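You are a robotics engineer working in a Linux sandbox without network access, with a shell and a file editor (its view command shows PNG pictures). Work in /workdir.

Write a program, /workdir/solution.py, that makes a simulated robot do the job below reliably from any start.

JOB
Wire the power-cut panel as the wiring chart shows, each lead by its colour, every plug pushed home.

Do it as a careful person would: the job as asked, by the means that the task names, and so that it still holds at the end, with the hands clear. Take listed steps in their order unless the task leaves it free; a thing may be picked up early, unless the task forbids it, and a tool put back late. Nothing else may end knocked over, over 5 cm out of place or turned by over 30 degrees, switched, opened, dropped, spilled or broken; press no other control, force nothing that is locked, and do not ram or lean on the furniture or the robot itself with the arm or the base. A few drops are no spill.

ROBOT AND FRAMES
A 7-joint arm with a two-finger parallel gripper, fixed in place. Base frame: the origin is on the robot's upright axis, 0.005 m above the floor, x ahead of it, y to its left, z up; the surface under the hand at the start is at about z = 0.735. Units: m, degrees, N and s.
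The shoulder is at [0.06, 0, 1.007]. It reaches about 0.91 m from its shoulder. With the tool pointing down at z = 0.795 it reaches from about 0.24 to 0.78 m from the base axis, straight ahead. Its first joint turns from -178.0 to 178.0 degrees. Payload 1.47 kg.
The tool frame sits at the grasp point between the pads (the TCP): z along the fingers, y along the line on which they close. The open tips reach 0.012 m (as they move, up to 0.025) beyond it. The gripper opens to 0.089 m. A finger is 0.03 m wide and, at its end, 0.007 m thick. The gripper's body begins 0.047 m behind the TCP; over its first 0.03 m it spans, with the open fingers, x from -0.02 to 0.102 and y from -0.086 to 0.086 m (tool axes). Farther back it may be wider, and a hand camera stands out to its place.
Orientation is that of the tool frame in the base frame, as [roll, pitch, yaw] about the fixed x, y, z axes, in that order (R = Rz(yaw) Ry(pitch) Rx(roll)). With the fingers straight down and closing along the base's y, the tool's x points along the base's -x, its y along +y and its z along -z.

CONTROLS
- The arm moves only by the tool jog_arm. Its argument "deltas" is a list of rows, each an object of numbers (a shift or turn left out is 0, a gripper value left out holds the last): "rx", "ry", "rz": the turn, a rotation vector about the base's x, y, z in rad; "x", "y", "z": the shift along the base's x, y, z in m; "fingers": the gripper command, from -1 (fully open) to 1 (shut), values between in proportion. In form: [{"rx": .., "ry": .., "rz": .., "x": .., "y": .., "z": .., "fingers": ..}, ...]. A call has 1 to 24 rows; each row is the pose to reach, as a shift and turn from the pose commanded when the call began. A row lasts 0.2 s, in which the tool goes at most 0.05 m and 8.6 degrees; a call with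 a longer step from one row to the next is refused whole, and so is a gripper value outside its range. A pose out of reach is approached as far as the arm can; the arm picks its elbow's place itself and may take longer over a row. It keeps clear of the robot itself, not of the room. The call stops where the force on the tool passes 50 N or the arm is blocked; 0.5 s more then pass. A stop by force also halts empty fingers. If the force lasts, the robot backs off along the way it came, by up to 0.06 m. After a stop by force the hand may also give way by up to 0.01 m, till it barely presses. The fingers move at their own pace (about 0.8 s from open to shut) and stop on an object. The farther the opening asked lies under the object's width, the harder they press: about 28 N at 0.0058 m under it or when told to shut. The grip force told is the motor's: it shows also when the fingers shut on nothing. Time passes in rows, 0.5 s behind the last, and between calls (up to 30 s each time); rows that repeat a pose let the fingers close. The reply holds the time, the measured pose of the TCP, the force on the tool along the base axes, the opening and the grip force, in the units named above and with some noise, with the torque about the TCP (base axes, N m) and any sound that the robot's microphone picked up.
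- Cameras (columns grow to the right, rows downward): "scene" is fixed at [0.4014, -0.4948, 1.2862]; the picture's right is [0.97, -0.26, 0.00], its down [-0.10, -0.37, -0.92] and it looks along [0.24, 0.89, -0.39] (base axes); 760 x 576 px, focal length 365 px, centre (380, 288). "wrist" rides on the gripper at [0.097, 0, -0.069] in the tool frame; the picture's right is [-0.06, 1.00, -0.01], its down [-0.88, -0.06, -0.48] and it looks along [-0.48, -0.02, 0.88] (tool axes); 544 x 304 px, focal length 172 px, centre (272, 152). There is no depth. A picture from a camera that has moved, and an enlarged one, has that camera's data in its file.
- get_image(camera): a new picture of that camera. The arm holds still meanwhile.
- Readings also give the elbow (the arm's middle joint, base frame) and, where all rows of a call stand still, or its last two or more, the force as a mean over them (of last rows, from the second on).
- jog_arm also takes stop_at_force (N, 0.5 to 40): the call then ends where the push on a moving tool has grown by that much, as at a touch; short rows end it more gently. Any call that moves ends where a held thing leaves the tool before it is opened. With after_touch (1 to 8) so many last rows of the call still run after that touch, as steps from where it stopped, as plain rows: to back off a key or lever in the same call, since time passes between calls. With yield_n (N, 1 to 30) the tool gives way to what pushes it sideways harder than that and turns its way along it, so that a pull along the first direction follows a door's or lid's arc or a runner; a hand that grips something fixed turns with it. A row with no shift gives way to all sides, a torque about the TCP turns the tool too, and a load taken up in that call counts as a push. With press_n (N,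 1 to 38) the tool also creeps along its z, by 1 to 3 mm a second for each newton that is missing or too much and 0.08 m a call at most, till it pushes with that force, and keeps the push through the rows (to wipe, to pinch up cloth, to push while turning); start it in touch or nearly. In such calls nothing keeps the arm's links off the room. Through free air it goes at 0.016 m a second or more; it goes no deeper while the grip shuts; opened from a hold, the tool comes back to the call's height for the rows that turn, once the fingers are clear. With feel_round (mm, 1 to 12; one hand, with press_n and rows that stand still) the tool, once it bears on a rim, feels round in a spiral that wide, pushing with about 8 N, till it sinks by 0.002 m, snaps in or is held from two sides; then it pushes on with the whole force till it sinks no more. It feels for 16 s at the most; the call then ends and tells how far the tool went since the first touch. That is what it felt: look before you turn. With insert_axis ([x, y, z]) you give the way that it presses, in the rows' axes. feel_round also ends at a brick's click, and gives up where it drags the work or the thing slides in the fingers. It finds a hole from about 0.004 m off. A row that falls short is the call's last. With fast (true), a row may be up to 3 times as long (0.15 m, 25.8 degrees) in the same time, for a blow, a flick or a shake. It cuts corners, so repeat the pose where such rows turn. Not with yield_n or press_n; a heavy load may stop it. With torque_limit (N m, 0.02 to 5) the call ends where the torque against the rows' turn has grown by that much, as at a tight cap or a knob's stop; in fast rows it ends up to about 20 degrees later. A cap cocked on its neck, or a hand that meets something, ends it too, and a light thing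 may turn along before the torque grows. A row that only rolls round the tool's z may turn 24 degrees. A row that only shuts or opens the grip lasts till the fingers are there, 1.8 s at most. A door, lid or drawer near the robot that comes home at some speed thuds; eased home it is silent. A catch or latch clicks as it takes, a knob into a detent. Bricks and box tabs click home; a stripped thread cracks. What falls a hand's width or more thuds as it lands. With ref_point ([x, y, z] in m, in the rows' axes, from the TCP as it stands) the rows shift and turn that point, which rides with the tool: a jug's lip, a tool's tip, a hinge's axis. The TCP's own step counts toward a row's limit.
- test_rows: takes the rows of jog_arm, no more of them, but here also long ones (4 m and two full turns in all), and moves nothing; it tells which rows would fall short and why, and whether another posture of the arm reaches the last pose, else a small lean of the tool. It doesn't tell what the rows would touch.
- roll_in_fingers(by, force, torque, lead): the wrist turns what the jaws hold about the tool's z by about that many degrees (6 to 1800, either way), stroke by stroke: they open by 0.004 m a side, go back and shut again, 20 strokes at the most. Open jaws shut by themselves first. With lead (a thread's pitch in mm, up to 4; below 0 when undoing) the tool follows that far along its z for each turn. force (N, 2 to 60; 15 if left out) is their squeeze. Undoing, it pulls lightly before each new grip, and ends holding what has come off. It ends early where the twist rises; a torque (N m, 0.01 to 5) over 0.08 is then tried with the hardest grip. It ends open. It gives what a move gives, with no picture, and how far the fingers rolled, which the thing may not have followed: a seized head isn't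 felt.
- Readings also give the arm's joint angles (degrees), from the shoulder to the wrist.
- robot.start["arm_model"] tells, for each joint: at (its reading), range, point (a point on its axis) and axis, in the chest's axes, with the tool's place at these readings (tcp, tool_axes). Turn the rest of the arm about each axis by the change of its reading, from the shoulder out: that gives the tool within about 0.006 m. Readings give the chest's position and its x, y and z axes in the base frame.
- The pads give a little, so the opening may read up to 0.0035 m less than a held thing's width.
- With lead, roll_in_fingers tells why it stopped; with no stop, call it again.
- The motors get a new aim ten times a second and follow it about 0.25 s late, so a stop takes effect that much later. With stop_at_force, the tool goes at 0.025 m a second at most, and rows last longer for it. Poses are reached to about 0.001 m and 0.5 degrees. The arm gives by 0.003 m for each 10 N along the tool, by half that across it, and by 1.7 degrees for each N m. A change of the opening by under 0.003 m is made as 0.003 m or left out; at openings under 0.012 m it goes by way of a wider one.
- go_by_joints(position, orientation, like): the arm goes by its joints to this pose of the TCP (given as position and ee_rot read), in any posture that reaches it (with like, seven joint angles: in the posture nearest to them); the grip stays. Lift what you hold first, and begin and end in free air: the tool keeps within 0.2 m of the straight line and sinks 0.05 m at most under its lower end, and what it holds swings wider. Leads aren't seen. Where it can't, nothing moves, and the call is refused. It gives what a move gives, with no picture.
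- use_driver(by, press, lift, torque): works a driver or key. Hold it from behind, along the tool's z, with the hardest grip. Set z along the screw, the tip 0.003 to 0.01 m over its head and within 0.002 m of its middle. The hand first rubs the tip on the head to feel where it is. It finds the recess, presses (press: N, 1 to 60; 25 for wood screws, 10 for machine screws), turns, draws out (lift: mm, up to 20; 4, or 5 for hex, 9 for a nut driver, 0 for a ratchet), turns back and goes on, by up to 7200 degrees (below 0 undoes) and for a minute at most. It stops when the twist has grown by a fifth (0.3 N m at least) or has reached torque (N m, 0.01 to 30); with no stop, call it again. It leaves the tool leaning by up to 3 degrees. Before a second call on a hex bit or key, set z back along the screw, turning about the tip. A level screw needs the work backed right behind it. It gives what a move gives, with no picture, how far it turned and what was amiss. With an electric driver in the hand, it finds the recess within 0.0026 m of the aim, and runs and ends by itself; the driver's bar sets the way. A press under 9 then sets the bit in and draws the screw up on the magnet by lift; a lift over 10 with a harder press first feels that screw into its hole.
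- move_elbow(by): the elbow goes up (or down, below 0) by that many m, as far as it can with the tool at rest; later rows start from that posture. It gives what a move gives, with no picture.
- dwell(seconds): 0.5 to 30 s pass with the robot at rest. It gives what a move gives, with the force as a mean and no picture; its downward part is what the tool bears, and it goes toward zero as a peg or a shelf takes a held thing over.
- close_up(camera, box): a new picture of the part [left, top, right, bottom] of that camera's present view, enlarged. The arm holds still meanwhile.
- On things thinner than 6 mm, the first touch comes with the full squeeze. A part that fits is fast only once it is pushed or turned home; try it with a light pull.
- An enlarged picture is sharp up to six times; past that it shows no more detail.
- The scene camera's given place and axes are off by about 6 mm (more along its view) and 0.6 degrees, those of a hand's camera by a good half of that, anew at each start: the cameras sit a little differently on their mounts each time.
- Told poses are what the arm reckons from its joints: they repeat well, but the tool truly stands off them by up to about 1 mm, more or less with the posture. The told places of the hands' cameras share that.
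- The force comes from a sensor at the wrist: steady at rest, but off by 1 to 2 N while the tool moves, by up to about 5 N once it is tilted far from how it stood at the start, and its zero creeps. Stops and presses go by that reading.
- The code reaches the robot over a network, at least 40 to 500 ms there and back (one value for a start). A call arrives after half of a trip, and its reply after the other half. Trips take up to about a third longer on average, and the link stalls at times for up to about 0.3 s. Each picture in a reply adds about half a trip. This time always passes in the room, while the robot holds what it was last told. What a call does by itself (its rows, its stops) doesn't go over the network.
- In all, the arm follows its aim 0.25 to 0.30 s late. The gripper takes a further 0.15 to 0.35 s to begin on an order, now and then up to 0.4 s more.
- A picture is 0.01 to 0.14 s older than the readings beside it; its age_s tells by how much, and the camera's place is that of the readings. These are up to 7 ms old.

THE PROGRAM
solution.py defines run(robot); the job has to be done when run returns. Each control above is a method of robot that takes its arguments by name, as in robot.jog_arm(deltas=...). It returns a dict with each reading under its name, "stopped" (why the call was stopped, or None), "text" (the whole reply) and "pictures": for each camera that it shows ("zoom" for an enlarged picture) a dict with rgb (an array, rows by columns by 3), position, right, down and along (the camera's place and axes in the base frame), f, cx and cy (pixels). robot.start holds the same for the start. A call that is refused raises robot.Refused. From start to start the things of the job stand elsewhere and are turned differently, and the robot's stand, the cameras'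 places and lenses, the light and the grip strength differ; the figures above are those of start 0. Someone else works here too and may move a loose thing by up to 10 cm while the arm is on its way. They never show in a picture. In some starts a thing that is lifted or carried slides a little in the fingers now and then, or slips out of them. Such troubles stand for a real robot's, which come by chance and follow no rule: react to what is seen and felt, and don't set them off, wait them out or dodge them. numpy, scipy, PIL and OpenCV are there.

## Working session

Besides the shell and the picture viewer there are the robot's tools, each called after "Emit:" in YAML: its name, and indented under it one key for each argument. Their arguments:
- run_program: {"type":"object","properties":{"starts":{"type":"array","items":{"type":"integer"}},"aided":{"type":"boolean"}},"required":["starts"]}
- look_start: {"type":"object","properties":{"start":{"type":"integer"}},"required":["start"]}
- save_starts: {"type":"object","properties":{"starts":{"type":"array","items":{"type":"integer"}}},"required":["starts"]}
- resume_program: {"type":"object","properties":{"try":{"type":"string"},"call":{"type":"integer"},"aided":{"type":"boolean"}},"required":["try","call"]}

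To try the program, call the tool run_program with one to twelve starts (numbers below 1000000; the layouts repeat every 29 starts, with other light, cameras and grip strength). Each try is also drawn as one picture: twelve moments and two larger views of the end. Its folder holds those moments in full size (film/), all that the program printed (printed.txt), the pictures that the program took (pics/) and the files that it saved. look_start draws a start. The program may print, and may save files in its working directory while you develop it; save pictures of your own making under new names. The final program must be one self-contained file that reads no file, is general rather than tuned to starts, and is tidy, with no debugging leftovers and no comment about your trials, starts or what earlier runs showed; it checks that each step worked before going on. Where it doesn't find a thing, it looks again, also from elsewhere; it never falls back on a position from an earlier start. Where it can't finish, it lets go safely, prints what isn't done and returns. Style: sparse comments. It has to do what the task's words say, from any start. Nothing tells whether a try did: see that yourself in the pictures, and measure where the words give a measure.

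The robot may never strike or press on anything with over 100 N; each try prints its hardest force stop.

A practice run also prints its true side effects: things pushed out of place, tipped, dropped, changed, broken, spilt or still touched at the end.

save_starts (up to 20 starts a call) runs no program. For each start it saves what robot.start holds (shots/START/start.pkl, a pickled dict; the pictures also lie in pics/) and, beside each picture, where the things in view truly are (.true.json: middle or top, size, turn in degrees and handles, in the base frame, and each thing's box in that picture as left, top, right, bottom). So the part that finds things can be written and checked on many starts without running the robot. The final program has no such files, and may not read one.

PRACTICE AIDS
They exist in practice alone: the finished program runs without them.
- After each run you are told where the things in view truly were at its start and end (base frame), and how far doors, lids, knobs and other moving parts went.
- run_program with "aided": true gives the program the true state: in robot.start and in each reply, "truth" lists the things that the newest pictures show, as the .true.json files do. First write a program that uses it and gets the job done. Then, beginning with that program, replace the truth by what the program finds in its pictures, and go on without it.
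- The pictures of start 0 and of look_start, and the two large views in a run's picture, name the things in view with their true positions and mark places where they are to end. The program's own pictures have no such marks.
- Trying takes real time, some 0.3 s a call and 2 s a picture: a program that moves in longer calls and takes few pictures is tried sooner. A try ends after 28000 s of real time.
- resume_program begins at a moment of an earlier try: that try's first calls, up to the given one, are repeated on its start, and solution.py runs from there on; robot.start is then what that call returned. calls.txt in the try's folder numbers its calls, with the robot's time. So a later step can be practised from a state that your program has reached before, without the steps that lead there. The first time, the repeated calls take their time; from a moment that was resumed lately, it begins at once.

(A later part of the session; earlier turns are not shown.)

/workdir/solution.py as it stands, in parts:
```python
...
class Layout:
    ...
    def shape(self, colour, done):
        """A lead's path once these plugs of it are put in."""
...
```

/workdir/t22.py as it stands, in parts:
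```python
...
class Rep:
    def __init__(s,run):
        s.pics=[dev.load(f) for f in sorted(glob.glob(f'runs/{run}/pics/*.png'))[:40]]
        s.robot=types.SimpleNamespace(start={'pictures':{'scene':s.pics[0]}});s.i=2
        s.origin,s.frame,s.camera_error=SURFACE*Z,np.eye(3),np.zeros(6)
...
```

Emit:
run_program:
  starts: [298,299,300,301,305,306,307,308,309,310,311,313]

```text
start 298: the program ran to its end; ended at 927 s after 457 calls; force stops 0; side effects: none; picture: runs/054_start298/film.png
truly, at the start (base frame, m): red lead middle [0.322, 0.397, 0.734]; red plug middle [0.105, 0.499, 0.737], turned 101.0 degrees; red plug middle [0.524, 0.233, 0.737], turned -124.0 degrees; black lead middle [0.327, 0.509, 0.734]; black plug middle [0.212, 0.601, 0.737], turned 49.0 degrees; black plug middle [0.458, 0.429, 0.737], turned -131.0 degrees; yellow lead middle [0.213, 0.546, 0.734]; yellow plug middle [0.108, 0.659, 0.738], turned 39.0 degrees; yellow plug middle [0.326, 0.443, 0.738], turned -133.0 degrees; blue lead middle [0.486, 0.315, 0.734]; blue plug middle [0.213, 0.471, 0.738], turned 53.0 degrees; blue plug middle [0.779, 0.202, 0.738], turned -131.0 degrees; white lead middle [0.662, 0.25, 0.736]; white plug middle [0.561, 0.325, 0.736], turned 70.0 degrees; white plug middle [0.72, 0.131, 0.737], turned -162.0 degrees; green lead middle [0.634, 0.32, 0.735]
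truly, at the end (base frame, m): red lead middle [0.202, 0.48, 0.744]; red plug middle [0.4, 0.486, 0.765], turned -33.0 degrees; black lead middle [0.334, 0.434, 0.748]; black plug middle [0.337, 0.527, 0.765], turned -33.0 degrees; black plug middle [0.436, 0.463, 0.765], turned -33.0 degrees; yellow lead middle [0.155, 0.546, 0.757]; yellow plug middle [0.162, 0.642, 0.765], turned -33.0 degrees; yellow plug middle [0.23, 0.598, 0.765], turned -33.0 degrees; blue lead middle [0.428, 0.325, 0.742]; blue plug middle [0.302, 0.552, 0.765], turned -32.0 degrees; blue plug middle [0.665, 0.319, 0.765], turned -33.0 degrees; white lead middle [0.529, 0.322, 0.762]; white plug middle [0.509, 0.417, 0.765], turned -33.0 degrees; white plug middle [0.617, 0.348, 0.765], turned -33.0 degrees; green lead middle [0.629, 0.269, 0.742]; green plug middle [0.545, 0.394, 0.766], turned -32.0 degrees
All leads are wired as the chart shows, and every plug is home.

start 299: the program ran to its end; ended at 1082 s after 553 calls; force stops 0; side effects: none; picture: runs/054_start299/film.png
truly, at the start (base frame, m): red lead middle [0.332, 0.446, 0.754]; red plug middle [0.146, 0.583, 0.754], turned 64.0 degrees; red plug middle [0.469, 0.239, 0.754], turned -125.0 degrees; black lead middle [0.308, 0.469, 0.751]; black plug middle [0.203, 0.59, 0.754], turned 38.0 degrees; black plug middle [0.423, 0.357, 0.754], turned -128.0 degrees; yellow lead middle [0.279, 0.552, 0.751]; yellow plug middle [0.168, 0.651, 0.754], turned 60.0 degrees; yellow plug middle [0.406, 0.475, 0.754], turned -108.0 degrees; blue lead middle [0.383, 0.354, 0.75]; blue plug middle [0.13, 0.512, 0.754], turned 93.0 degrees; blue plug middle [0.634, 0.175, 0.754], turned -133.0 degrees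; white lead middle [0.613, 0.253, 0.752]; white plug middle [0.498, 0.321, 0.753], turned 54.0 degrees; white plug middle [0.743, 0.231, 0.754], turned -88.0 degrees; green lead middle [0.652, 0.262, 0.752]
truly, at the end (base frame, m): red lead middle [0.236, 0.485, 0.761]; red plug middle [0.163, 0.677, 0.782], turned -36.0 degrees; red plug middle [0.432, 0.478, 0.781], turned -36.0 degrees; black lead middle [0.367, 0.422, 0.765]; black plug middle [0.372, 0.523, 0.781], turned -37.0 degrees; black plug middle [0.467, 0.453, 0.782], turned -36.0 degrees; yellow lead middle [0.201, 0.551, 0.785]; yellow plug middle [0.205, 0.649, 0.782], turned -36.0 degrees; yellow plug middle [0.271, 0.6, 0.782], turned -35.0 degrees; blue lead middle [0.434, 0.323, 0.76]; blue plug middle [0.339, 0.55, 0.782], turned -36.0 degrees; blue plug middle [0.685, 0.293, 0.782], turned -37.0 degrees; white lead middle [0.548, 0.308, 0.769]; white plug middle [0.536, 0.401, 0.782], turned -37.0 degrees; white plug middle [0.639, 0.325, 0.782], turned -36.0 degrees; green lead middle [0.645, 0.241, 0.759]
All leads are wired as the chart shows, and every plug is home.

start 300: the program ran to its end; ended at 974 s after 526 calls; force stops 0; side effects: none; picture: runs/054_start300/film.png
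truly, at the start (base frame, m): red lead middle [0.354, 0.335, 0.742]; red plug middle [0.121, 0.466, 0.745], turned 61.0 degrees; red plug middle [0.586, 0.204, 0.745], turned -119.0 degrees; black lead middle [0.399, 0.421, 0.742]; black plug middle [0.288, 0.536, 0.745], turned 44.0 degrees; black plug middle [0.511, 0.316, 0.745], turned -155.0 degrees; yellow lead middle [0.265, 0.451, 0.742]; yellow plug middle [0.121, 0.496, 0.746], turned 74.0 degrees; yellow plug middle [0.393, 0.37, 0.746], turned -134.0 degrees; blue lead middle [0.478, 0.23, 0.742]; blue plug middle [0.257, 0.431, 0.746], turned 15.0 degrees; blue plug middle [0.755, 0.077, 0.746], turned -119.0 degrees; white lead middle [0.731, 0.121, 0.742]; white plug middle [0.636, 0.203, 0.744], turned 23.0 degrees; green lead middle [0.728, 0.221, 0.743]; green plug middle [0.566, 0.32, 0.745], turned 35.0 degrees
truly, at the end (base frame, m): red lead middle [0.286, 0.404, 0.752]; red plug middle [0.197, 0.592, 0.773], turned -33.0 degrees; red plug middle [0.478, 0.411, 0.773], turned -32.0 degrees; black lead middle [0.428, 0.346, 0.757]; black plug middle [0.415, 0.451, 0.774], turned -33.0 degrees; black plug middle [0.514, 0.388, 0.773], turned -33.0 degrees; yellow lead middle [0.231, 0.472, 0.762]; yellow plug middle [0.24, 0.566, 0.773], turned -33.0 degrees; yellow plug middle [0.308, 0.523, 0.774], turned -33.0 degrees; blue lead middle [0.49, 0.257, 0.751]; blue plug middle [0.38, 0.477, 0.773], turned -33.0 degrees; blue plug middle [0.743, 0.243, 0.773], turned -33.0 degrees; white lead middle [0.605, 0.247, 0.767]; white plug middle [0.587, 0.342, 0.774], turned -33.0 degrees; white plug middle [0.695, 0.272, 0.773], turned -33.0 degrees; green lead middle [0.728, 0.207, 0.75]
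All leads are wired as the chart shows, and every plug is home.

start 301: the program ran to its end; ended at 834 s after 410 calls; force stops 0; side effects: none; picture: runs/054_start301/film.png
truly, at the start (base frame, m): red lead middle [0.285, 0.333, 0.75]; red plug middle [0.054, 0.432, 0.753], turned 31.0 degrees; red plug middle [0.509, 0.202, 0.753], turned -121.0 degrees; black lead middle [0.296, 0.43, 0.75]; black plug middle [0.172, 0.532, 0.753], turned 58.0 degrees; black plug middle [0.416, 0.324, 0.753], turned -119.0 degrees; yellow lead middle [0.154, 0.433, 0.75]; yellow plug middle [0.056, 0.538, 0.754], turned 35.0 degrees; yellow plug middle [0.274, 0.417, 0.754], turned -71.0 degrees; blue lead middle [0.486, 0.195, 0.75]; blue plug middle [0.209, 0.351, 0.754], turned 63.0 degrees; blue plug middle [0.763, 0.037, 0.754], turned -120.0 degrees; white lead middle [0.633, 0.127, 0.752]; white plug middle [0.561, 0.234, 0.752], turned 22.0 degrees; white plug middle [0.748, 0.097, 0.754], turned -77.0 degrees; green lead middle [0.662, 0.229, 0.751]
truly, at the end (base frame, m): red lead middle [0.212, 0.392, 0.76]; red plug middle [0.12, 0.58, 0.781], turned -31.0 degrees; red plug middle [0.405, 0.407, 0.781], turned -31.0 degrees; black lead middle [0.347, 0.344, 0.766]; black plug middle [0.341, 0.445, 0.782], turned -32.0 degrees; black plug middle [0.442, 0.385, 0.781], turned -31.0 degrees; yellow lead middle [0.169, 0.458, 0.77]; yellow plug middle [0.163, 0.555, 0.781], turned -31.0 degrees; yellow plug middle [0.233, 0.513, 0.781], turned -30.0 degrees; blue lead middle [0.422, 0.252, 0.759]; blue plug middle [0.306, 0.469, 0.781], turned -30.0 degrees; blue plug middle [0.675, 0.246, 0.781], turned -32.0 degrees; white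 lead middle [0.538, 0.244, 0.773]; white plug middle [0.517, 0.339, 0.781], turned -27.0 degrees; white plug middle [0.626, 0.274, 0.781], turned -31.0 degrees; green lead middle [0.619, 0.261, 0.775]
All leads are wired as the chart shows, and every plug is home.

start 305: the program ran to its end; ended at 953 s after 510 calls; force stops 0; side effects: none; picture: runs/054_start305/film.png
truly, at the start (base frame, m): red lead middle [0.449, 0.239, 0.744]; red plug middle [0.26, 0.426, 0.748], turned 44.0 degrees; red plug middle [0.607, 0.029, 0.748], turned -157.0 degrees; black lead middle [0.388, 0.358, 0.745]; black plug middle [0.314, 0.487, 0.748], turned 3.0 degrees; black plug middle [0.525, 0.291, 0.748], turned -110.0 degrees; yellow lead middle [0.328, 0.341, 0.747]; yellow plug middle [0.202, 0.42, 0.749], turned 71.0 degrees; yellow plug middle [0.461, 0.266, 0.749], turned -117.0 degrees; blue lead middle [0.497, 0.109, 0.744]; blue plug middle [0.281, 0.344, 0.749], turned 43.0 degrees; blue plug middle [0.712, -0.126, 0.749], turned -138.0 degrees; white lead middle [0.667, 0.084, 0.746]; white plug middle [0.577, 0.166, 0.747], turned 70.0 degrees; white plug middle [0.715, -0.04, 0.748], turned -161.0 degrees; green lead middle [0.728, 0.051, 0.746]
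truly, at the end (base frame, m): red lead middle [0.331, 0.33, 0.755]; red plug middle [0.281, 0.535, 0.776], turned -44.0 degrees; red plug middle [0.517, 0.299, 0.776], turned -45.0 degrees; black lead middle [0.45, 0.249, 0.76]; black plug middle [0.465, 0.353, 0.776], turned -45.0 degrees; black plug middle [0.549, 0.27, 0.776], turned -45.0 degrees; yellow lead middle [0.287, 0.415, 0.762]; yellow plug middle [0.318, 0.502, 0.776], turned -45.0 degrees; yellow plug middle [0.375, 0.444, 0.777], turned -45.0 degrees; blue lead middle [0.504, 0.14, 0.753]; blue plug middle [0.436, 0.384, 0.776], turned -45.0 degrees; blue plug middle [0.742, 0.08, 0.776], turned -45.0 degrees; white lead middle [0.611, 0.111, 0.768]; white plug middle [0.61, 0.209, 0.776], turned -45.0 degrees; white plug middle [0.701, 0.118, 0.776], turned -45.0 degrees; green lead middle [0.702, 0.04, 0.753]
All leads are wired as the chart shows, and every plug is home.

start 306: the program ran to its end; ended at 819 s after 440 calls; force stops 0; side effects: none; picture: runs/054_start306/film.png
truly, at the start (base frame, m): red lead middle [0.384, 0.172, 0.736]; red plug middle [0.502, -0.062, 0.74], turned -152.0 degrees; black lead middle [0.405, 0.304, 0.737]; black plug middle [0.348, 0.453, 0.74], turned 13.0 degrees; black plug middle [0.504, 0.18, 0.74], turned -131.0 degrees; yellow lead middle [0.353, 0.336, 0.737]; yellow plug middle [0.287, 0.475, 0.741], turned 26.0 degrees; yellow plug middle [0.42, 0.198, 0.741], turned -154.0 degrees; blue lead middle [0.561, 0.032, 0.737]; blue plug middle [0.431, 0.3, 0.741], turned 72.0 degrees; blue plug middle [0.688, -0.234, 0.741], turned -106.0 degrees; white lead middle [0.578, -0.048, 0.737]; white plug middle [0.503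, 0.066, 0.739], turned 34.0 degrees; white plug middle [0.654, -0.161, 0.74], turned -146.0 degrees; green lead middle [0.627, -0.07, 0.739]; green plug middle [0.533, 0.099, 0.74], turned 22.0 degrees
truly, at the end (base frame, m): red lead middle [0.331, 0.308, 0.748]; red plug middle [0.338, 0.516, 0.767], turned -59.0 degrees; red plug middle [0.51, 0.229, 0.768], turned -59.0 degrees; black lead middle [0.425, 0.212, 0.754]; black plug middle [0.472, 0.294, 0.768], turned -59.0 degrees; black plug middle [0.532, 0.192, 0.768], turned 36.0 degrees; yellow lead middle [0.318, 0.393, 0.753]; yellow plug middle [0.366, 0.474, 0.768], turned -59.0 degrees; yellow plug middle [0.408, 0.405, 0.768], turned -59.0 degrees; blue lead middle [0.501, 0.088, 0.746]; blue plug middle [0.451, 0.332, 0.768], turned -59.0 degrees; blue plug middle [0.675, -0.038, 0.768], turned -59.0 degrees; white lead middle [0.552, 0.029, 0.755]; white plug middle [0.577, 0.119, 0.768], turned -59.0 degrees; white plug middle [0.643, 0.008, 0.768], turned -58.0 degrees; green lead middle [0.624, -0.059, 0.744]
All leads are wired as the chart shows, and every plug is home.

start 307: the program ran to its end; ended at 1249 s after 574 calls; force stops 1, the hardest at 50 N; side effects: none; picture: runs/054_start307/film.png
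truly, at the start (base frame, m): red lead middle [0.438, 0.084, 0.737]; red plug middle [0.295, 0.306, 0.741], turned 39.0 degrees; red plug middle [0.588, -0.134, 0.741], turned -141.0 degrees; black lead middle [0.468, 0.231, 0.738]; black plug middle [0.404, 0.374, 0.741], turned 14.0 degrees; black plug middle [0.558, 0.101, 0.741], turned -137.0 degrees; yellow lead middle [0.427, 0.242, 0.738]; yellow plug middle [0.369, 0.382, 0.741], turned 7.0 degrees; yellow plug middle [0.502, 0.109, 0.741], turned -147.0 degrees; blue lead middle [0.559, -0.076, 0.738]; blue plug middle [0.354, 0.165, 0.741], turned 39.0 degrees; blue plug middle [0.754, -0.328, 0.741], turned -142.0 degrees; white lead middle [0.62, -0.07, 0.74]; white plug middle [0.531, 0.033, 0.74], turned 47.0 degrees; white plug middle [0.709, -0.171, 0.741], turned -127.0 degrees; green lead middle [0.701, -0.183, 0.739]
truly, at the end (base frame, m): red lead middle [0.396, 0.192, 0.747]; red plug middle [0.399, 0.398, 0.769], turned -58.0 degrees; red plug middle [0.577, 0.116, 0.769], turned -58.0 degrees; black lead middle [0.5, 0.079, 0.753]; black plug middle [0.536, 0.179, 0.769], turned -58.0 degrees; black plug middle [0.599, 0.079, 0.769], turned -57.0 degrees; yellow lead middle [0.373, 0.285, 0.756]; yellow plug middle [0.425, 0.357, 0.769], turned -59.0 degrees; yellow plug middle [0.469, 0.288, 0.769], turned -58.0 degrees; blue lead middle [0.529, -0.035, 0.746]; blue plug middle [0.515, 0.217, 0.769], turned -58.0 degrees; blue plug middle [0.745, -0.149, 0.769], turned -58.0 degrees; white lead middle [0.622, -0.087, 0.763]; white plug middle [0.645, 0.006, 0.77], turned -58.0 degrees; white plug middle [0.714, -0.102, 0.769], turned -58.0 degrees; green lead middle [0.701, -0.18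, 0.745]
All leads are wired as the chart shows, and every plug is home.

start 308: the program ran to its end; ended at 886 s after 459 calls; force stops 0; side effects: none; picture: runs/054_start308/film.png
truly, at the start (base frame, m): red lead middle [0.406, 0.201, 0.736]; red plug middle [0.242, 0.383, 0.739], turned 75.0 degrees; red plug middle [0.5, -0.044, 0.739], turned -162.0 degrees; black lead middle [0.408, 0.323, 0.736]; black plug middle [0.346, 0.47, 0.739], turned 16.0 degrees; black plug middle [0.498, 0.191, 0.739], turned -149.0 degrees; yellow lead middle [0.373, 0.333, 0.736]; yellow plug middle [0.285, 0.448, 0.74], turned 53.0 degrees; yellow plug middle [0.436, 0.195, 0.74], turned -152.0 degrees; blue lead middle [0.464, 0.093, 0.736]; blue plug middle [0.238, 0.313, 0.74], turned 51.0 degrees; blue plug middle [0.66, -0.151, 0.74], turned -160.0 degrees; white lead middle [0.658, -0.067, 0.736]; white plug middle [0.569, 0.03, 0.738], turned 53.0 degrees; white plug middle [0.688, -0.192, 0.739], turned 168.0 degrees; green lead middle [0.649, -0.024, 0.737]
truly, at the end (base frame, m): red lead middle [0.323, 0.302, 0.746]; red plug middle [0.314, 0.507, 0.767], turned -53.0 degrees; red plug middle [0.51, 0.237, 0.767], turned -54.0 degrees; black lead middle [0.434, 0.197, 0.75]; black plug middle [0.465, 0.297, 0.767], turned -54.0 degrees; black plug middle [0.535, 0.201, 0.767], turned -54.0 degrees; yellow lead middle [0.306, 0.379, 0.758]; yellow plug middle [0.344, 0.467, 0.767], turned -54.0 degrees; yellow plug middle [0.393, 0.402, 0.767], turned -54.0 degrees; blue lead middle [0.467, 0.086, 0.745]; blue plug middle [0.443, 0.333, 0.767], turned -54.0 degrees; blue plug middle [0.696, -0.017, 0.767], turned -54.0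 degrees; white lead middle [0.569, 0.039, 0.755]; white plug middle [0.586, 0.132, 0.767], turned -54.0 degrees; white plug middle [0.662, 0.028, 0.767], turned -54.0 degrees; green lead middle [0.651, -0.053, 0.746]
All leads are wired as the chart shows, and every plug is home.

start 309: the program ran to its end; ended at 1170 s after 523 calls; force stops 0; side effects: none; picture: runs/054_start309/film.png
truly, at the start (base frame, m): red lead middle [0.423, 0.223, 0.745]; red plug middle [0.233, 0.379, 0.747], turned 76.0 degrees; red plug middle [0.584, 0.021, 0.747], turned -130.0 degrees; black lead middle [0.454, 0.291, 0.745]; black plug middle [0.38, 0.435, 0.748], turned 27.0 degrees; black plug middle [0.537, 0.153, 0.747], turned -155.0 degrees; yellow lead middle [0.374, 0.411, 0.744]; yellow plug middle [0.265, 0.509, 0.748], turned 71.0 degrees; yellow plug middle [0.495, 0.328, 0.748], turned -124.0 degrees; blue lead middle [0.578, 0.071, 0.745]; blue plug middle [0.336, 0.278, 0.748], turned 49.0 degrees; blue plug middle [0.82, -0.136, 0.748], turned -131.0 degrees; white lead middle [0.752, 0.022, 0.747]; white plug middle [0.644, 0.078, 0.746], turned 75.0 degrees; white plug middle [0.82, -0.085, 0.748], turned -137.0 degrees; green lead middle [0.737, 0.067, 0.745]
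truly, at the end (base frame, m): red lead middle [0.353, 0.327, 0.756]; red plug middle [0.315, 0.528, 0.775], turned -45.0 degrees; red plug middle [0.548, 0.289, 0.775], turned -46.0 degrees; black lead middle [0.475, 0.243, 0.759]; black plug middle [0.495, 0.343, 0.776], turned -46.0 degrees; black plug middle [0.578, 0.258, 0.775], turned -46.0 degrees; yellow lead middle [0.32, 0.405, 0.759]; yellow plug middle [0.35, 0.493, 0.775], turned -47.0 degrees; yellow plug middle [0.407, 0.435, 0.775], turned -46.0 degrees; blue lead middle [0.531, 0.13, 0.752]; blue plug middle [0.467, 0.375, 0.775], turned -45.0 degrees; blue plug middle [0.769, 0.066, 0.775], turned -46.0 degrees; white lead middle [0.634, 0.103, 0.762]; white plug middle [0.638, 0.197, 0.775], turned -47.0 degrees; white plug middle [0.728, 0.104, 0.776], turned -45.0 degrees; green lead middle [0.721, 0.026, 0.753]
All leads are wired as the chart shows, and every plug is home.

start 310: the program ran to its end; ended at 916 s after 454 calls; force stops 0; side effects: none; picture: runs/054_start310/film.png
truly, at the start (base frame, m): red lead middle [0.58, 0.206, 0.752]; red plug middle [0.402, 0.393, 0.755], turned 60.0 degrees; red plug middle [0.739, 0.01, 0.755], turned -147.0 degrees; black lead middle [0.394, 0.352, 0.752]; black plug middle [0.296, 0.475, 0.755], turned 26.0 degrees; black plug middle [0.52, 0.256, 0.755], turned -118.0 degrees; yellow lead middle [0.341, 0.359, 0.752]; yellow plug middle [0.228, 0.461, 0.756], turned 52.0 degrees; yellow plug middle [0.454, 0.255, 0.756], turned -129.0 degrees; blue lead middle [0.479, 0.16, 0.752]; blue plug middle [0.268, 0.398, 0.756], turned 45.0 degrees; blue plug middle [0.686, -0.082, 0.756], turned -140.0 degrees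; white lead middle [0.718, -0.01, 0.752]; white plug middle [0.618, 0.083, 0.754], turned 47.0 degrees; white plug middle [0.819, -0.103, 0.755], turned -133.0 degrees; green lead middle [0.69, 0.016, 0.755]
truly, at the end (base frame, m): red lead middle [0.359, 0.334, 0.762]; red plug middle [0.336, 0.539, 0.783], turned -51.0 degrees; red plug middle [0.543, 0.277, 0.783], turned -52.0 degrees; black lead middle [0.469, 0.235, 0.767]; black plug middle [0.496, 0.336, 0.783], turned -52.0 degrees; black plug middle [0.57, 0.244, 0.783], turned -52.0 degrees; yellow lead middle [0.33, 0.415, 0.772]; yellow plug middle [0.369, 0.502, 0.783], turned -52.0 degrees; yellow plug middle [0.419, 0.438, 0.784], turned -51.0 degrees; blue lead middle [0.504, 0.125, 0.761]; blue plug middle [0.472, 0.371, 0.783], turned -52.0 degrees; blue plug middle [0.738, 0.031, 0.783], turned -53.0 degrees; white lead middle [0.61, 0.079, 0.776]; white plug middle [0.622, 0.175, 0.783], turned -52.0 degrees; white plug middle [0.702, 0.074, 0.783], turned -52.0 degrees; green lead middle [0.688, -0.006, 0.761]
All leads are wired as the chart shows, and every plug is home.

start 311: the program ran to its end; ended at 1083 s after 569 calls; force stops 0; side effects: none; picture: runs/054_start311/film.png
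truly, at the start (base frame, m): red lead middle [0.561, 0.118, 0.744]; red plug middle [0.378, 0.31, 0.745], turned -24.0 degrees; red plug middle [0.712, -0.101, 0.745], turned 133.0 degrees; black lead middle [0.459, 0.312, 0.742]; black plug middle [0.34, 0.412, 0.745], turned 40.0 degrees; black plug middle [0.604, 0.251, 0.745], turned -119.0 degrees; yellow lead middle [0.381, 0.345, 0.742]; yellow plug middle [0.263, 0.441, 0.746], turned 56.0 degrees; yellow plug middle [0.49, 0.237, 0.746], turned -136.0 degrees; blue lead middle [0.559, 0.098, 0.742]; blue plug middle [0.341, 0.312, 0.746], turned 68.0 degrees; blue plug middle [0.772, -0.114, 0.747], turned -148.0 degrees; white lead middle [0.795, -0.054, 0.742]; white plug middle [0.705, 0.041, 0.744], turned 30.0 degrees; white plug middle [0.882, -0.154, 0.745], turned -123.0 degrees; green lead middle [0.766, 0.057, 0.743]
truly, at the end (base frame, m): red lead middle [0.395, 0.311, 0.756]; red plug middle [0.365, 0.516, 0.773], turned -169.0 degrees; red plug middle [0.587, 0.266, 0.773], turned 132.0 degrees; black lead middle [0.518, 0.219, 0.761]; black plug middle [0.538, 0.323, 0.773], turned 69.0 degrees; black plug middle [0.616, 0.234, 0.773], turned -148.0 degrees; yellow lead middle [0.367, 0.391, 0.761]; yellow plug middle [0.4, 0.48, 0.773], turned -49.0 degrees; yellow plug middle [0.454, 0.42, 0.774], turned -47.0 degrees; blue lead middle [0.567, 0.11, 0.751]; blue plug middle [0.511, 0.355, 0.773], turned -46.0 degrees; blue plug middle [0.798, 0.034, 0.774], turned -49.0 degrees; white lead middle [0.673, 0.074, 0.762]; white plug middle [0.674, 0.171, 0.774], turned -49.0 degrees; white plug middle [0.759, 0.074, 0.773], turned -49.0 degrees; green lead middle [0.744, 0.007, 0.749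]
All leads are wired as the chart shows, and every plug is home.

start 313: the program ran to its end; ended at 1103 s after 496 calls; force stops 0; side effects: none; picture: runs/054_start313/film.png
truly, at the start (base frame, m): red lead middle [0.388, 0.18, 0.735]; red plug middle [0.224, 0.381, 0.739], turned 20.0 degrees; red plug middle [0.539, -0.033, 0.739], turned -136.0 degrees; black lead middle [0.425, 0.263, 0.737]; black plug middle [0.376, 0.406, 0.739], turned 32.0 degrees; black plug middle [0.495, 0.149, 0.74], turned -122.0 degrees; yellow lead middle [0.327, 0.348, 0.736]; yellow plug middle [0.216, 0.454, 0.739], turned 45.0 degrees; yellow plug middle [0.44, 0.244, 0.74], turned -131.0 degrees; blue lead middle [0.456, 0.132, 0.736]; blue plug middle [0.27, 0.351, 0.74], turned -3.0 degrees; blue plug middle [0.671, -0.09, 0.739], turned -123.0 degrees; white lead middle [0.719, -0.058, 0.736]; white plug middle [0.612, 0.025, 0.738], turned 51.0 degrees; white plug middle [0.84, -0.117, 0.739], turned -110.0 degrees; green lead middle [0.702, 0.028, 0.737]
truly, at the end (base frame, m): red lead middle [0.319, 0.302, 0.746]; red plug middle [0.288, 0.503, 0.766], turned -47.0 degrees; red plug middle [0.513, 0.257, 0.767], turned -47.0 degrees; black lead middle [0.453, 0.209, 0.752]; black plug middle [0.463, 0.313, 0.767], turned -48.0 degrees; black plug middle [0.543, 0.225, 0.767], turned -48.0 degrees; yellow lead middle [0.291, 0.378, 0.754]; yellow plug middle [0.323, 0.468, 0.766], turned -48.0 degrees; yellow plug middle [0.377, 0.407, 0.767], turned -47.0 degrees; blue lead middle [0.492, 0.099, 0.745]; blue plug middle [0.435, 0.345, 0.767], turned -47.0 degrees; blue plug middle [0.727, 0.027, 0.767], turned -48.0 degrees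; white lead middle [0.594, 0.069, 0.752]; white plug middle [0.601, 0.162, 0.766], turned -48.0 degrees; white plug middle [0.688, 0.067, 0.766], turned -47.0 degrees; green lead middle [0.683, -0.011, 0.744]
All leads are wired as the chart shows, and every plug is home.
```

```bash
cd /workdir && md5sum solution.py runs/054_start*/solution.py | awk '{print $1}' | uniq -c; ls runs/054_start307 runs/054_start307/pics | tail -8; head -c 600 runs/054_start307/calls.txt; echo; grep -il "left the tool" runs/054_*/calls.txt; grep -i "50 N\|passed\|blocked" runs/054_start307/calls.txt | cut -c1-300 | head; python - <<'EOF'
import glob,cv2,numpy as np
ims=[]
for d in sorted(glob.glob('runs/054_start*')):
    fs=sorted(glob.glob(d+'/pics/*.png'))[-11:]
    row=[]
    for f in fs:
        im=cv2.imread(f); h,w=im.shape[:2]
        row.append(cv2.resize(im[:, w//2-h//2+20:w//2+h//2-20],(125,144),interpolation=cv2.INTER_AREA))
    row=np.hstack(row); cv2.putText(row,d[-3:],(2,140),0,0.5,(0,255,255),1); ims.append(row)
cv2.imwrite('pics/end_a.png',np.vstack(ims[:6])); cv2.imwrite('pics/end_b.png',np.vstack(ims[6:]))
EOF
```

```text
     13 5b19725436b4698fc3a7d52a3869368f
625_zoom.json
625_zoom.png
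627_zoom.json
627_zoom.png
629_zoom.json
629_zoom.png
631_zoom.json
631_zoom.png
1 5.2 s go_by_joints
2 5.5 s get_image
3 9.0 s jog_arm
4 13.5 s go_by_joints
5 13.8 s close_up
6 16.0 s go_by_joints
7 16.3 s close_up
8 19.1 s go_by_joints
9 19.4 s close_up
10 20.9 s go_by_joints
11 21.3 s close_up
12 22.9 s go_by_joints
13 23.2 s close_up
14 25.0 s go_by_joints
15 25.3 s close_up
16 29.1 s go_by_joints
17 29.4 s close_up
18 32.4 s go_by_joints
19 32.7 s close_up
20 34.8 s go_by_joints
21 35.1 s close_up
22 37.4 s go_by_joints
23 37.8 s close_up
24 39.3 s go_by_joints
25 39.6 s close_up
26 41.1 s go_by_joints
27 41.5 s close_up
28 43.0 s go_by_joints
29 43.3 s close_up
30 45
```

View /workdir/runs/054_start301/film.png

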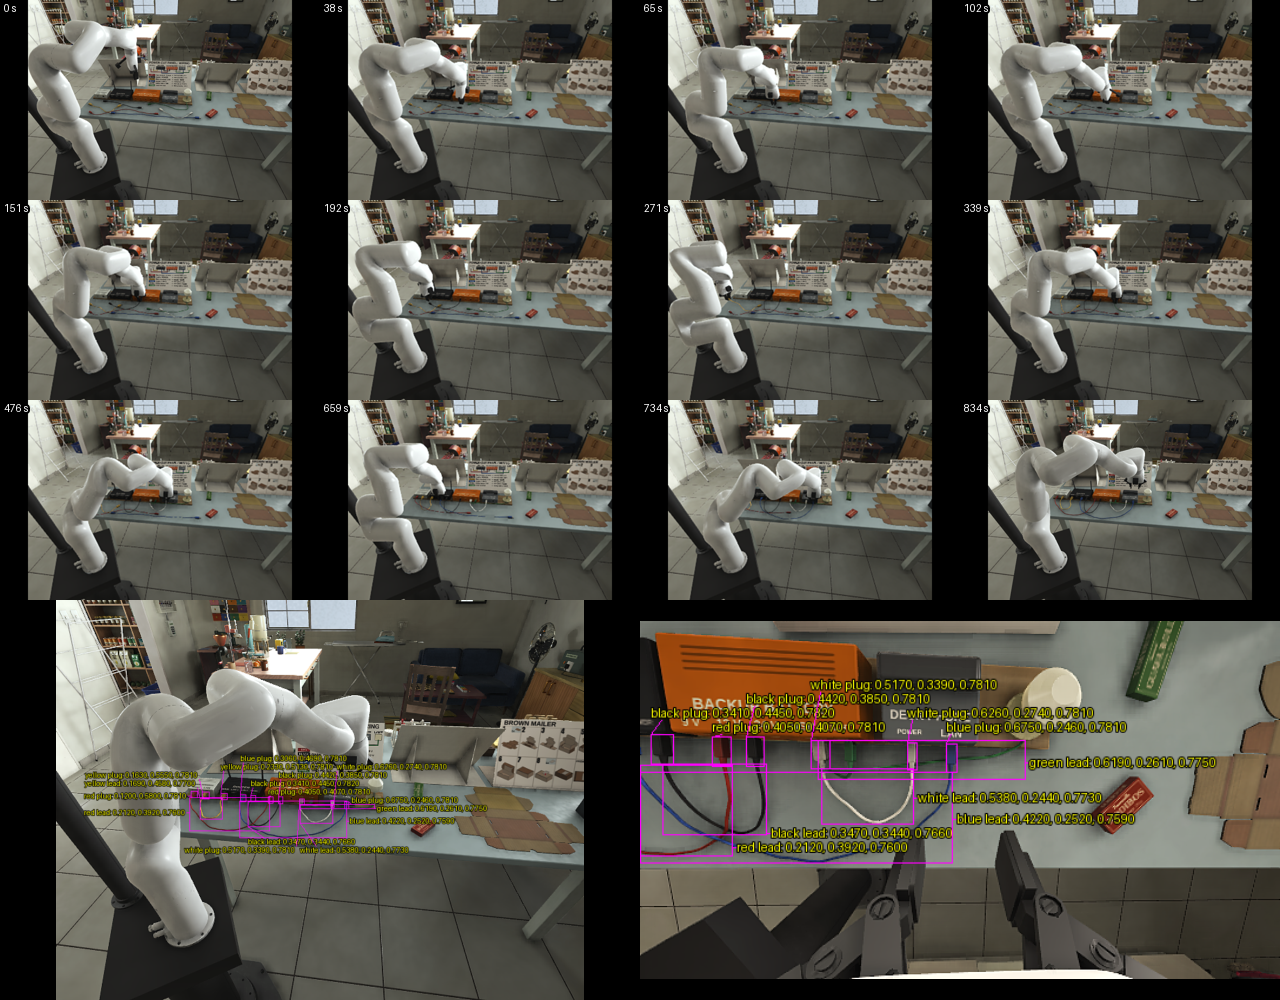

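View /workdir/pics/end_a.png

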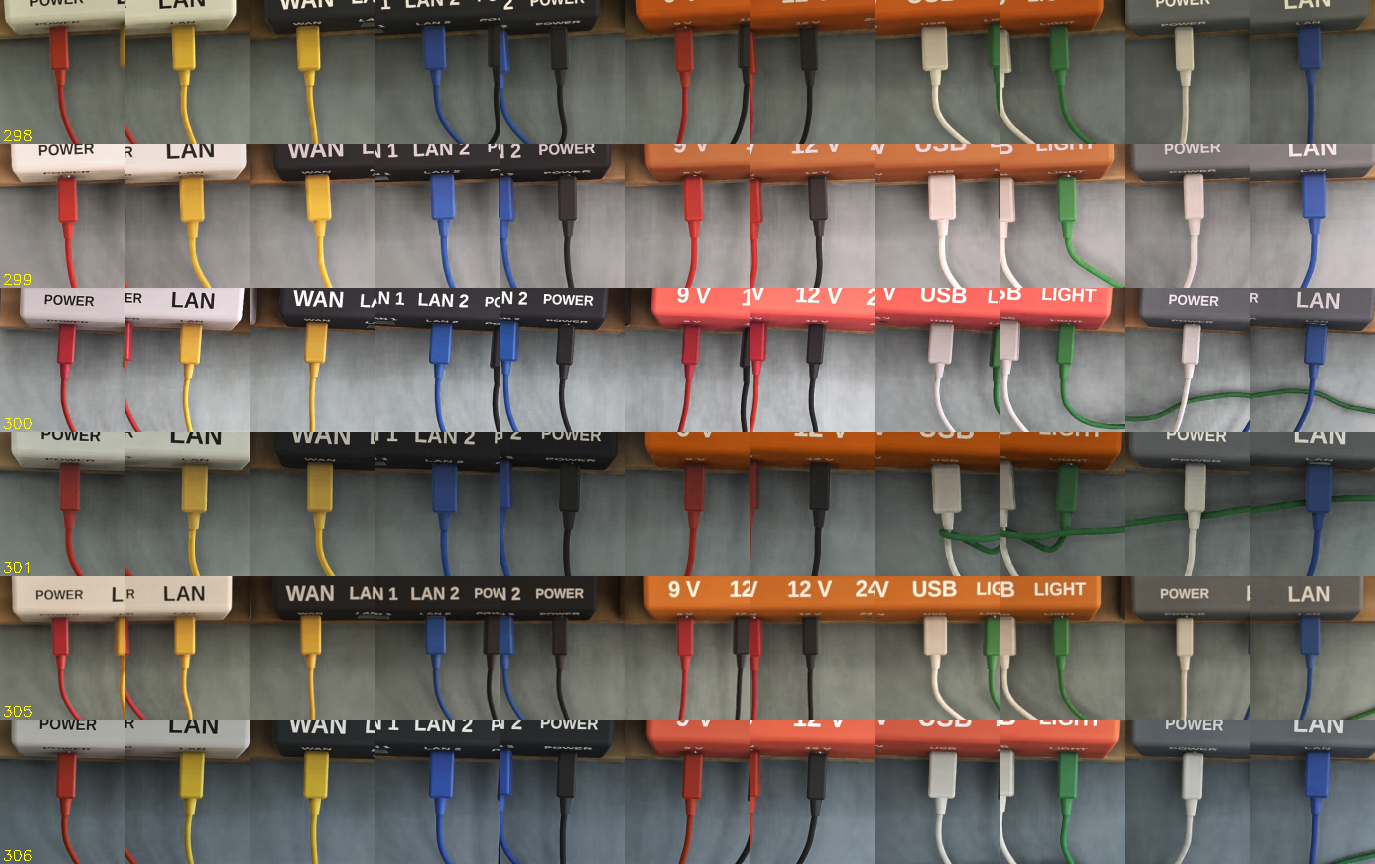

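View /workdir/pics/end_b.png

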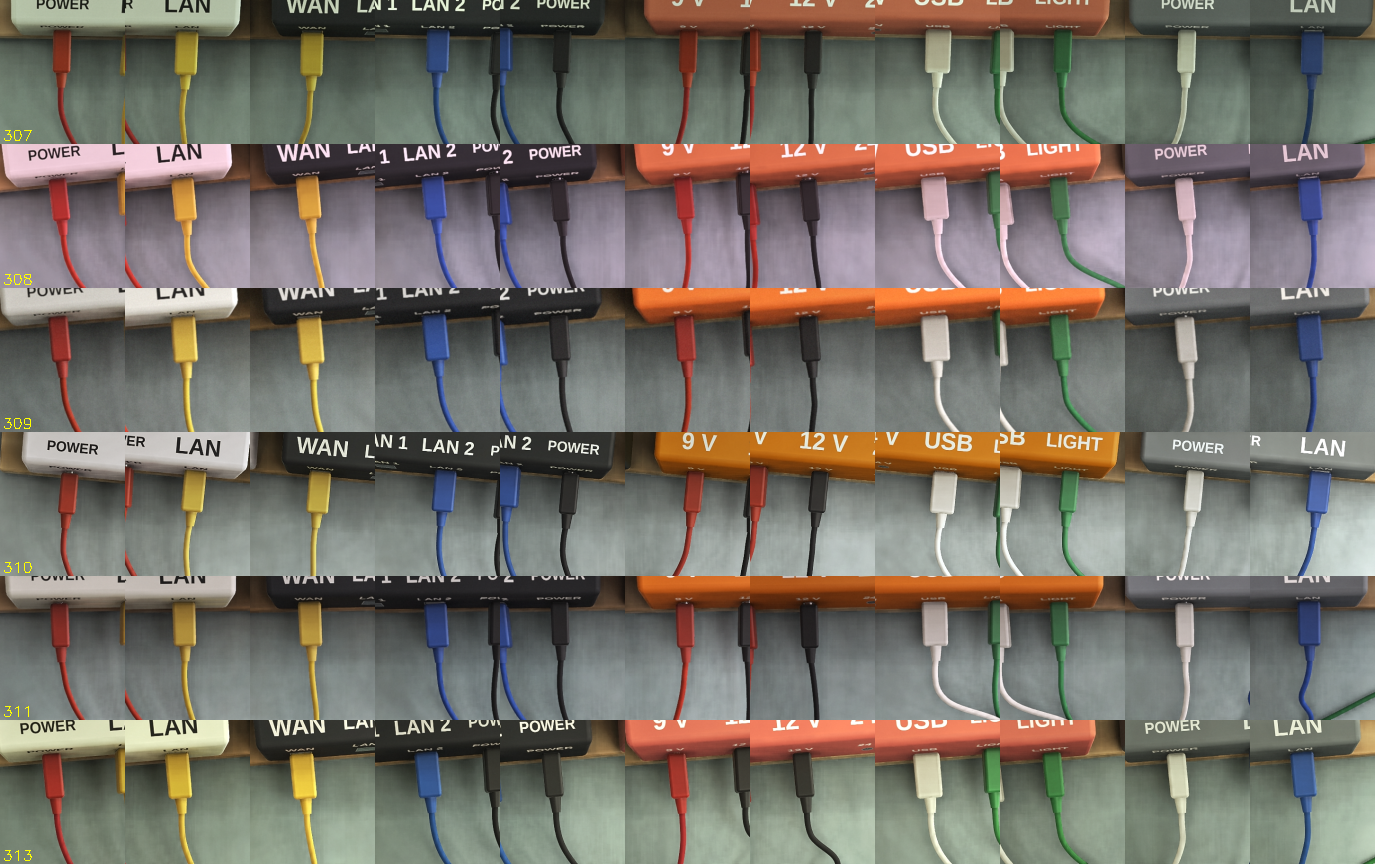

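```bash
cd /workdir && cat runs/054_*/calls.txt | cut -d' ' -f4- | sort | uniq -c | sort -rn | head; cat runs/054_start307/printed.txt; python - <<'EOF'
import glob,cv2,numpy as np,json
d='runs/054_start307'
calls=[l.split() for l in open(d+'/calls.txt')]
out=[];n=0
for c in calls:
    if c[3]=='jog_arm': n+=1
    elif n: out.append('%s:%d'%(int(c[0])-n,n)); n=0
print(' '.join(out))
print(len(glob.glob(d+'/pics/*.png')))
EOF
```

```text
   3171 jog_arm
   1498 go_by_joints
   1287 close_up
     12 get_image
All leads are wired as the chart shows, and every plug is home.
3:1 41:3 47:19 77:10 98:21 130:19 160:19 190:20 221:10 242:10 263:10 286:10 307:20 338:20 369:20 402:10 425:10 443:2 447:20 478:20 511:11 533:18
127
```

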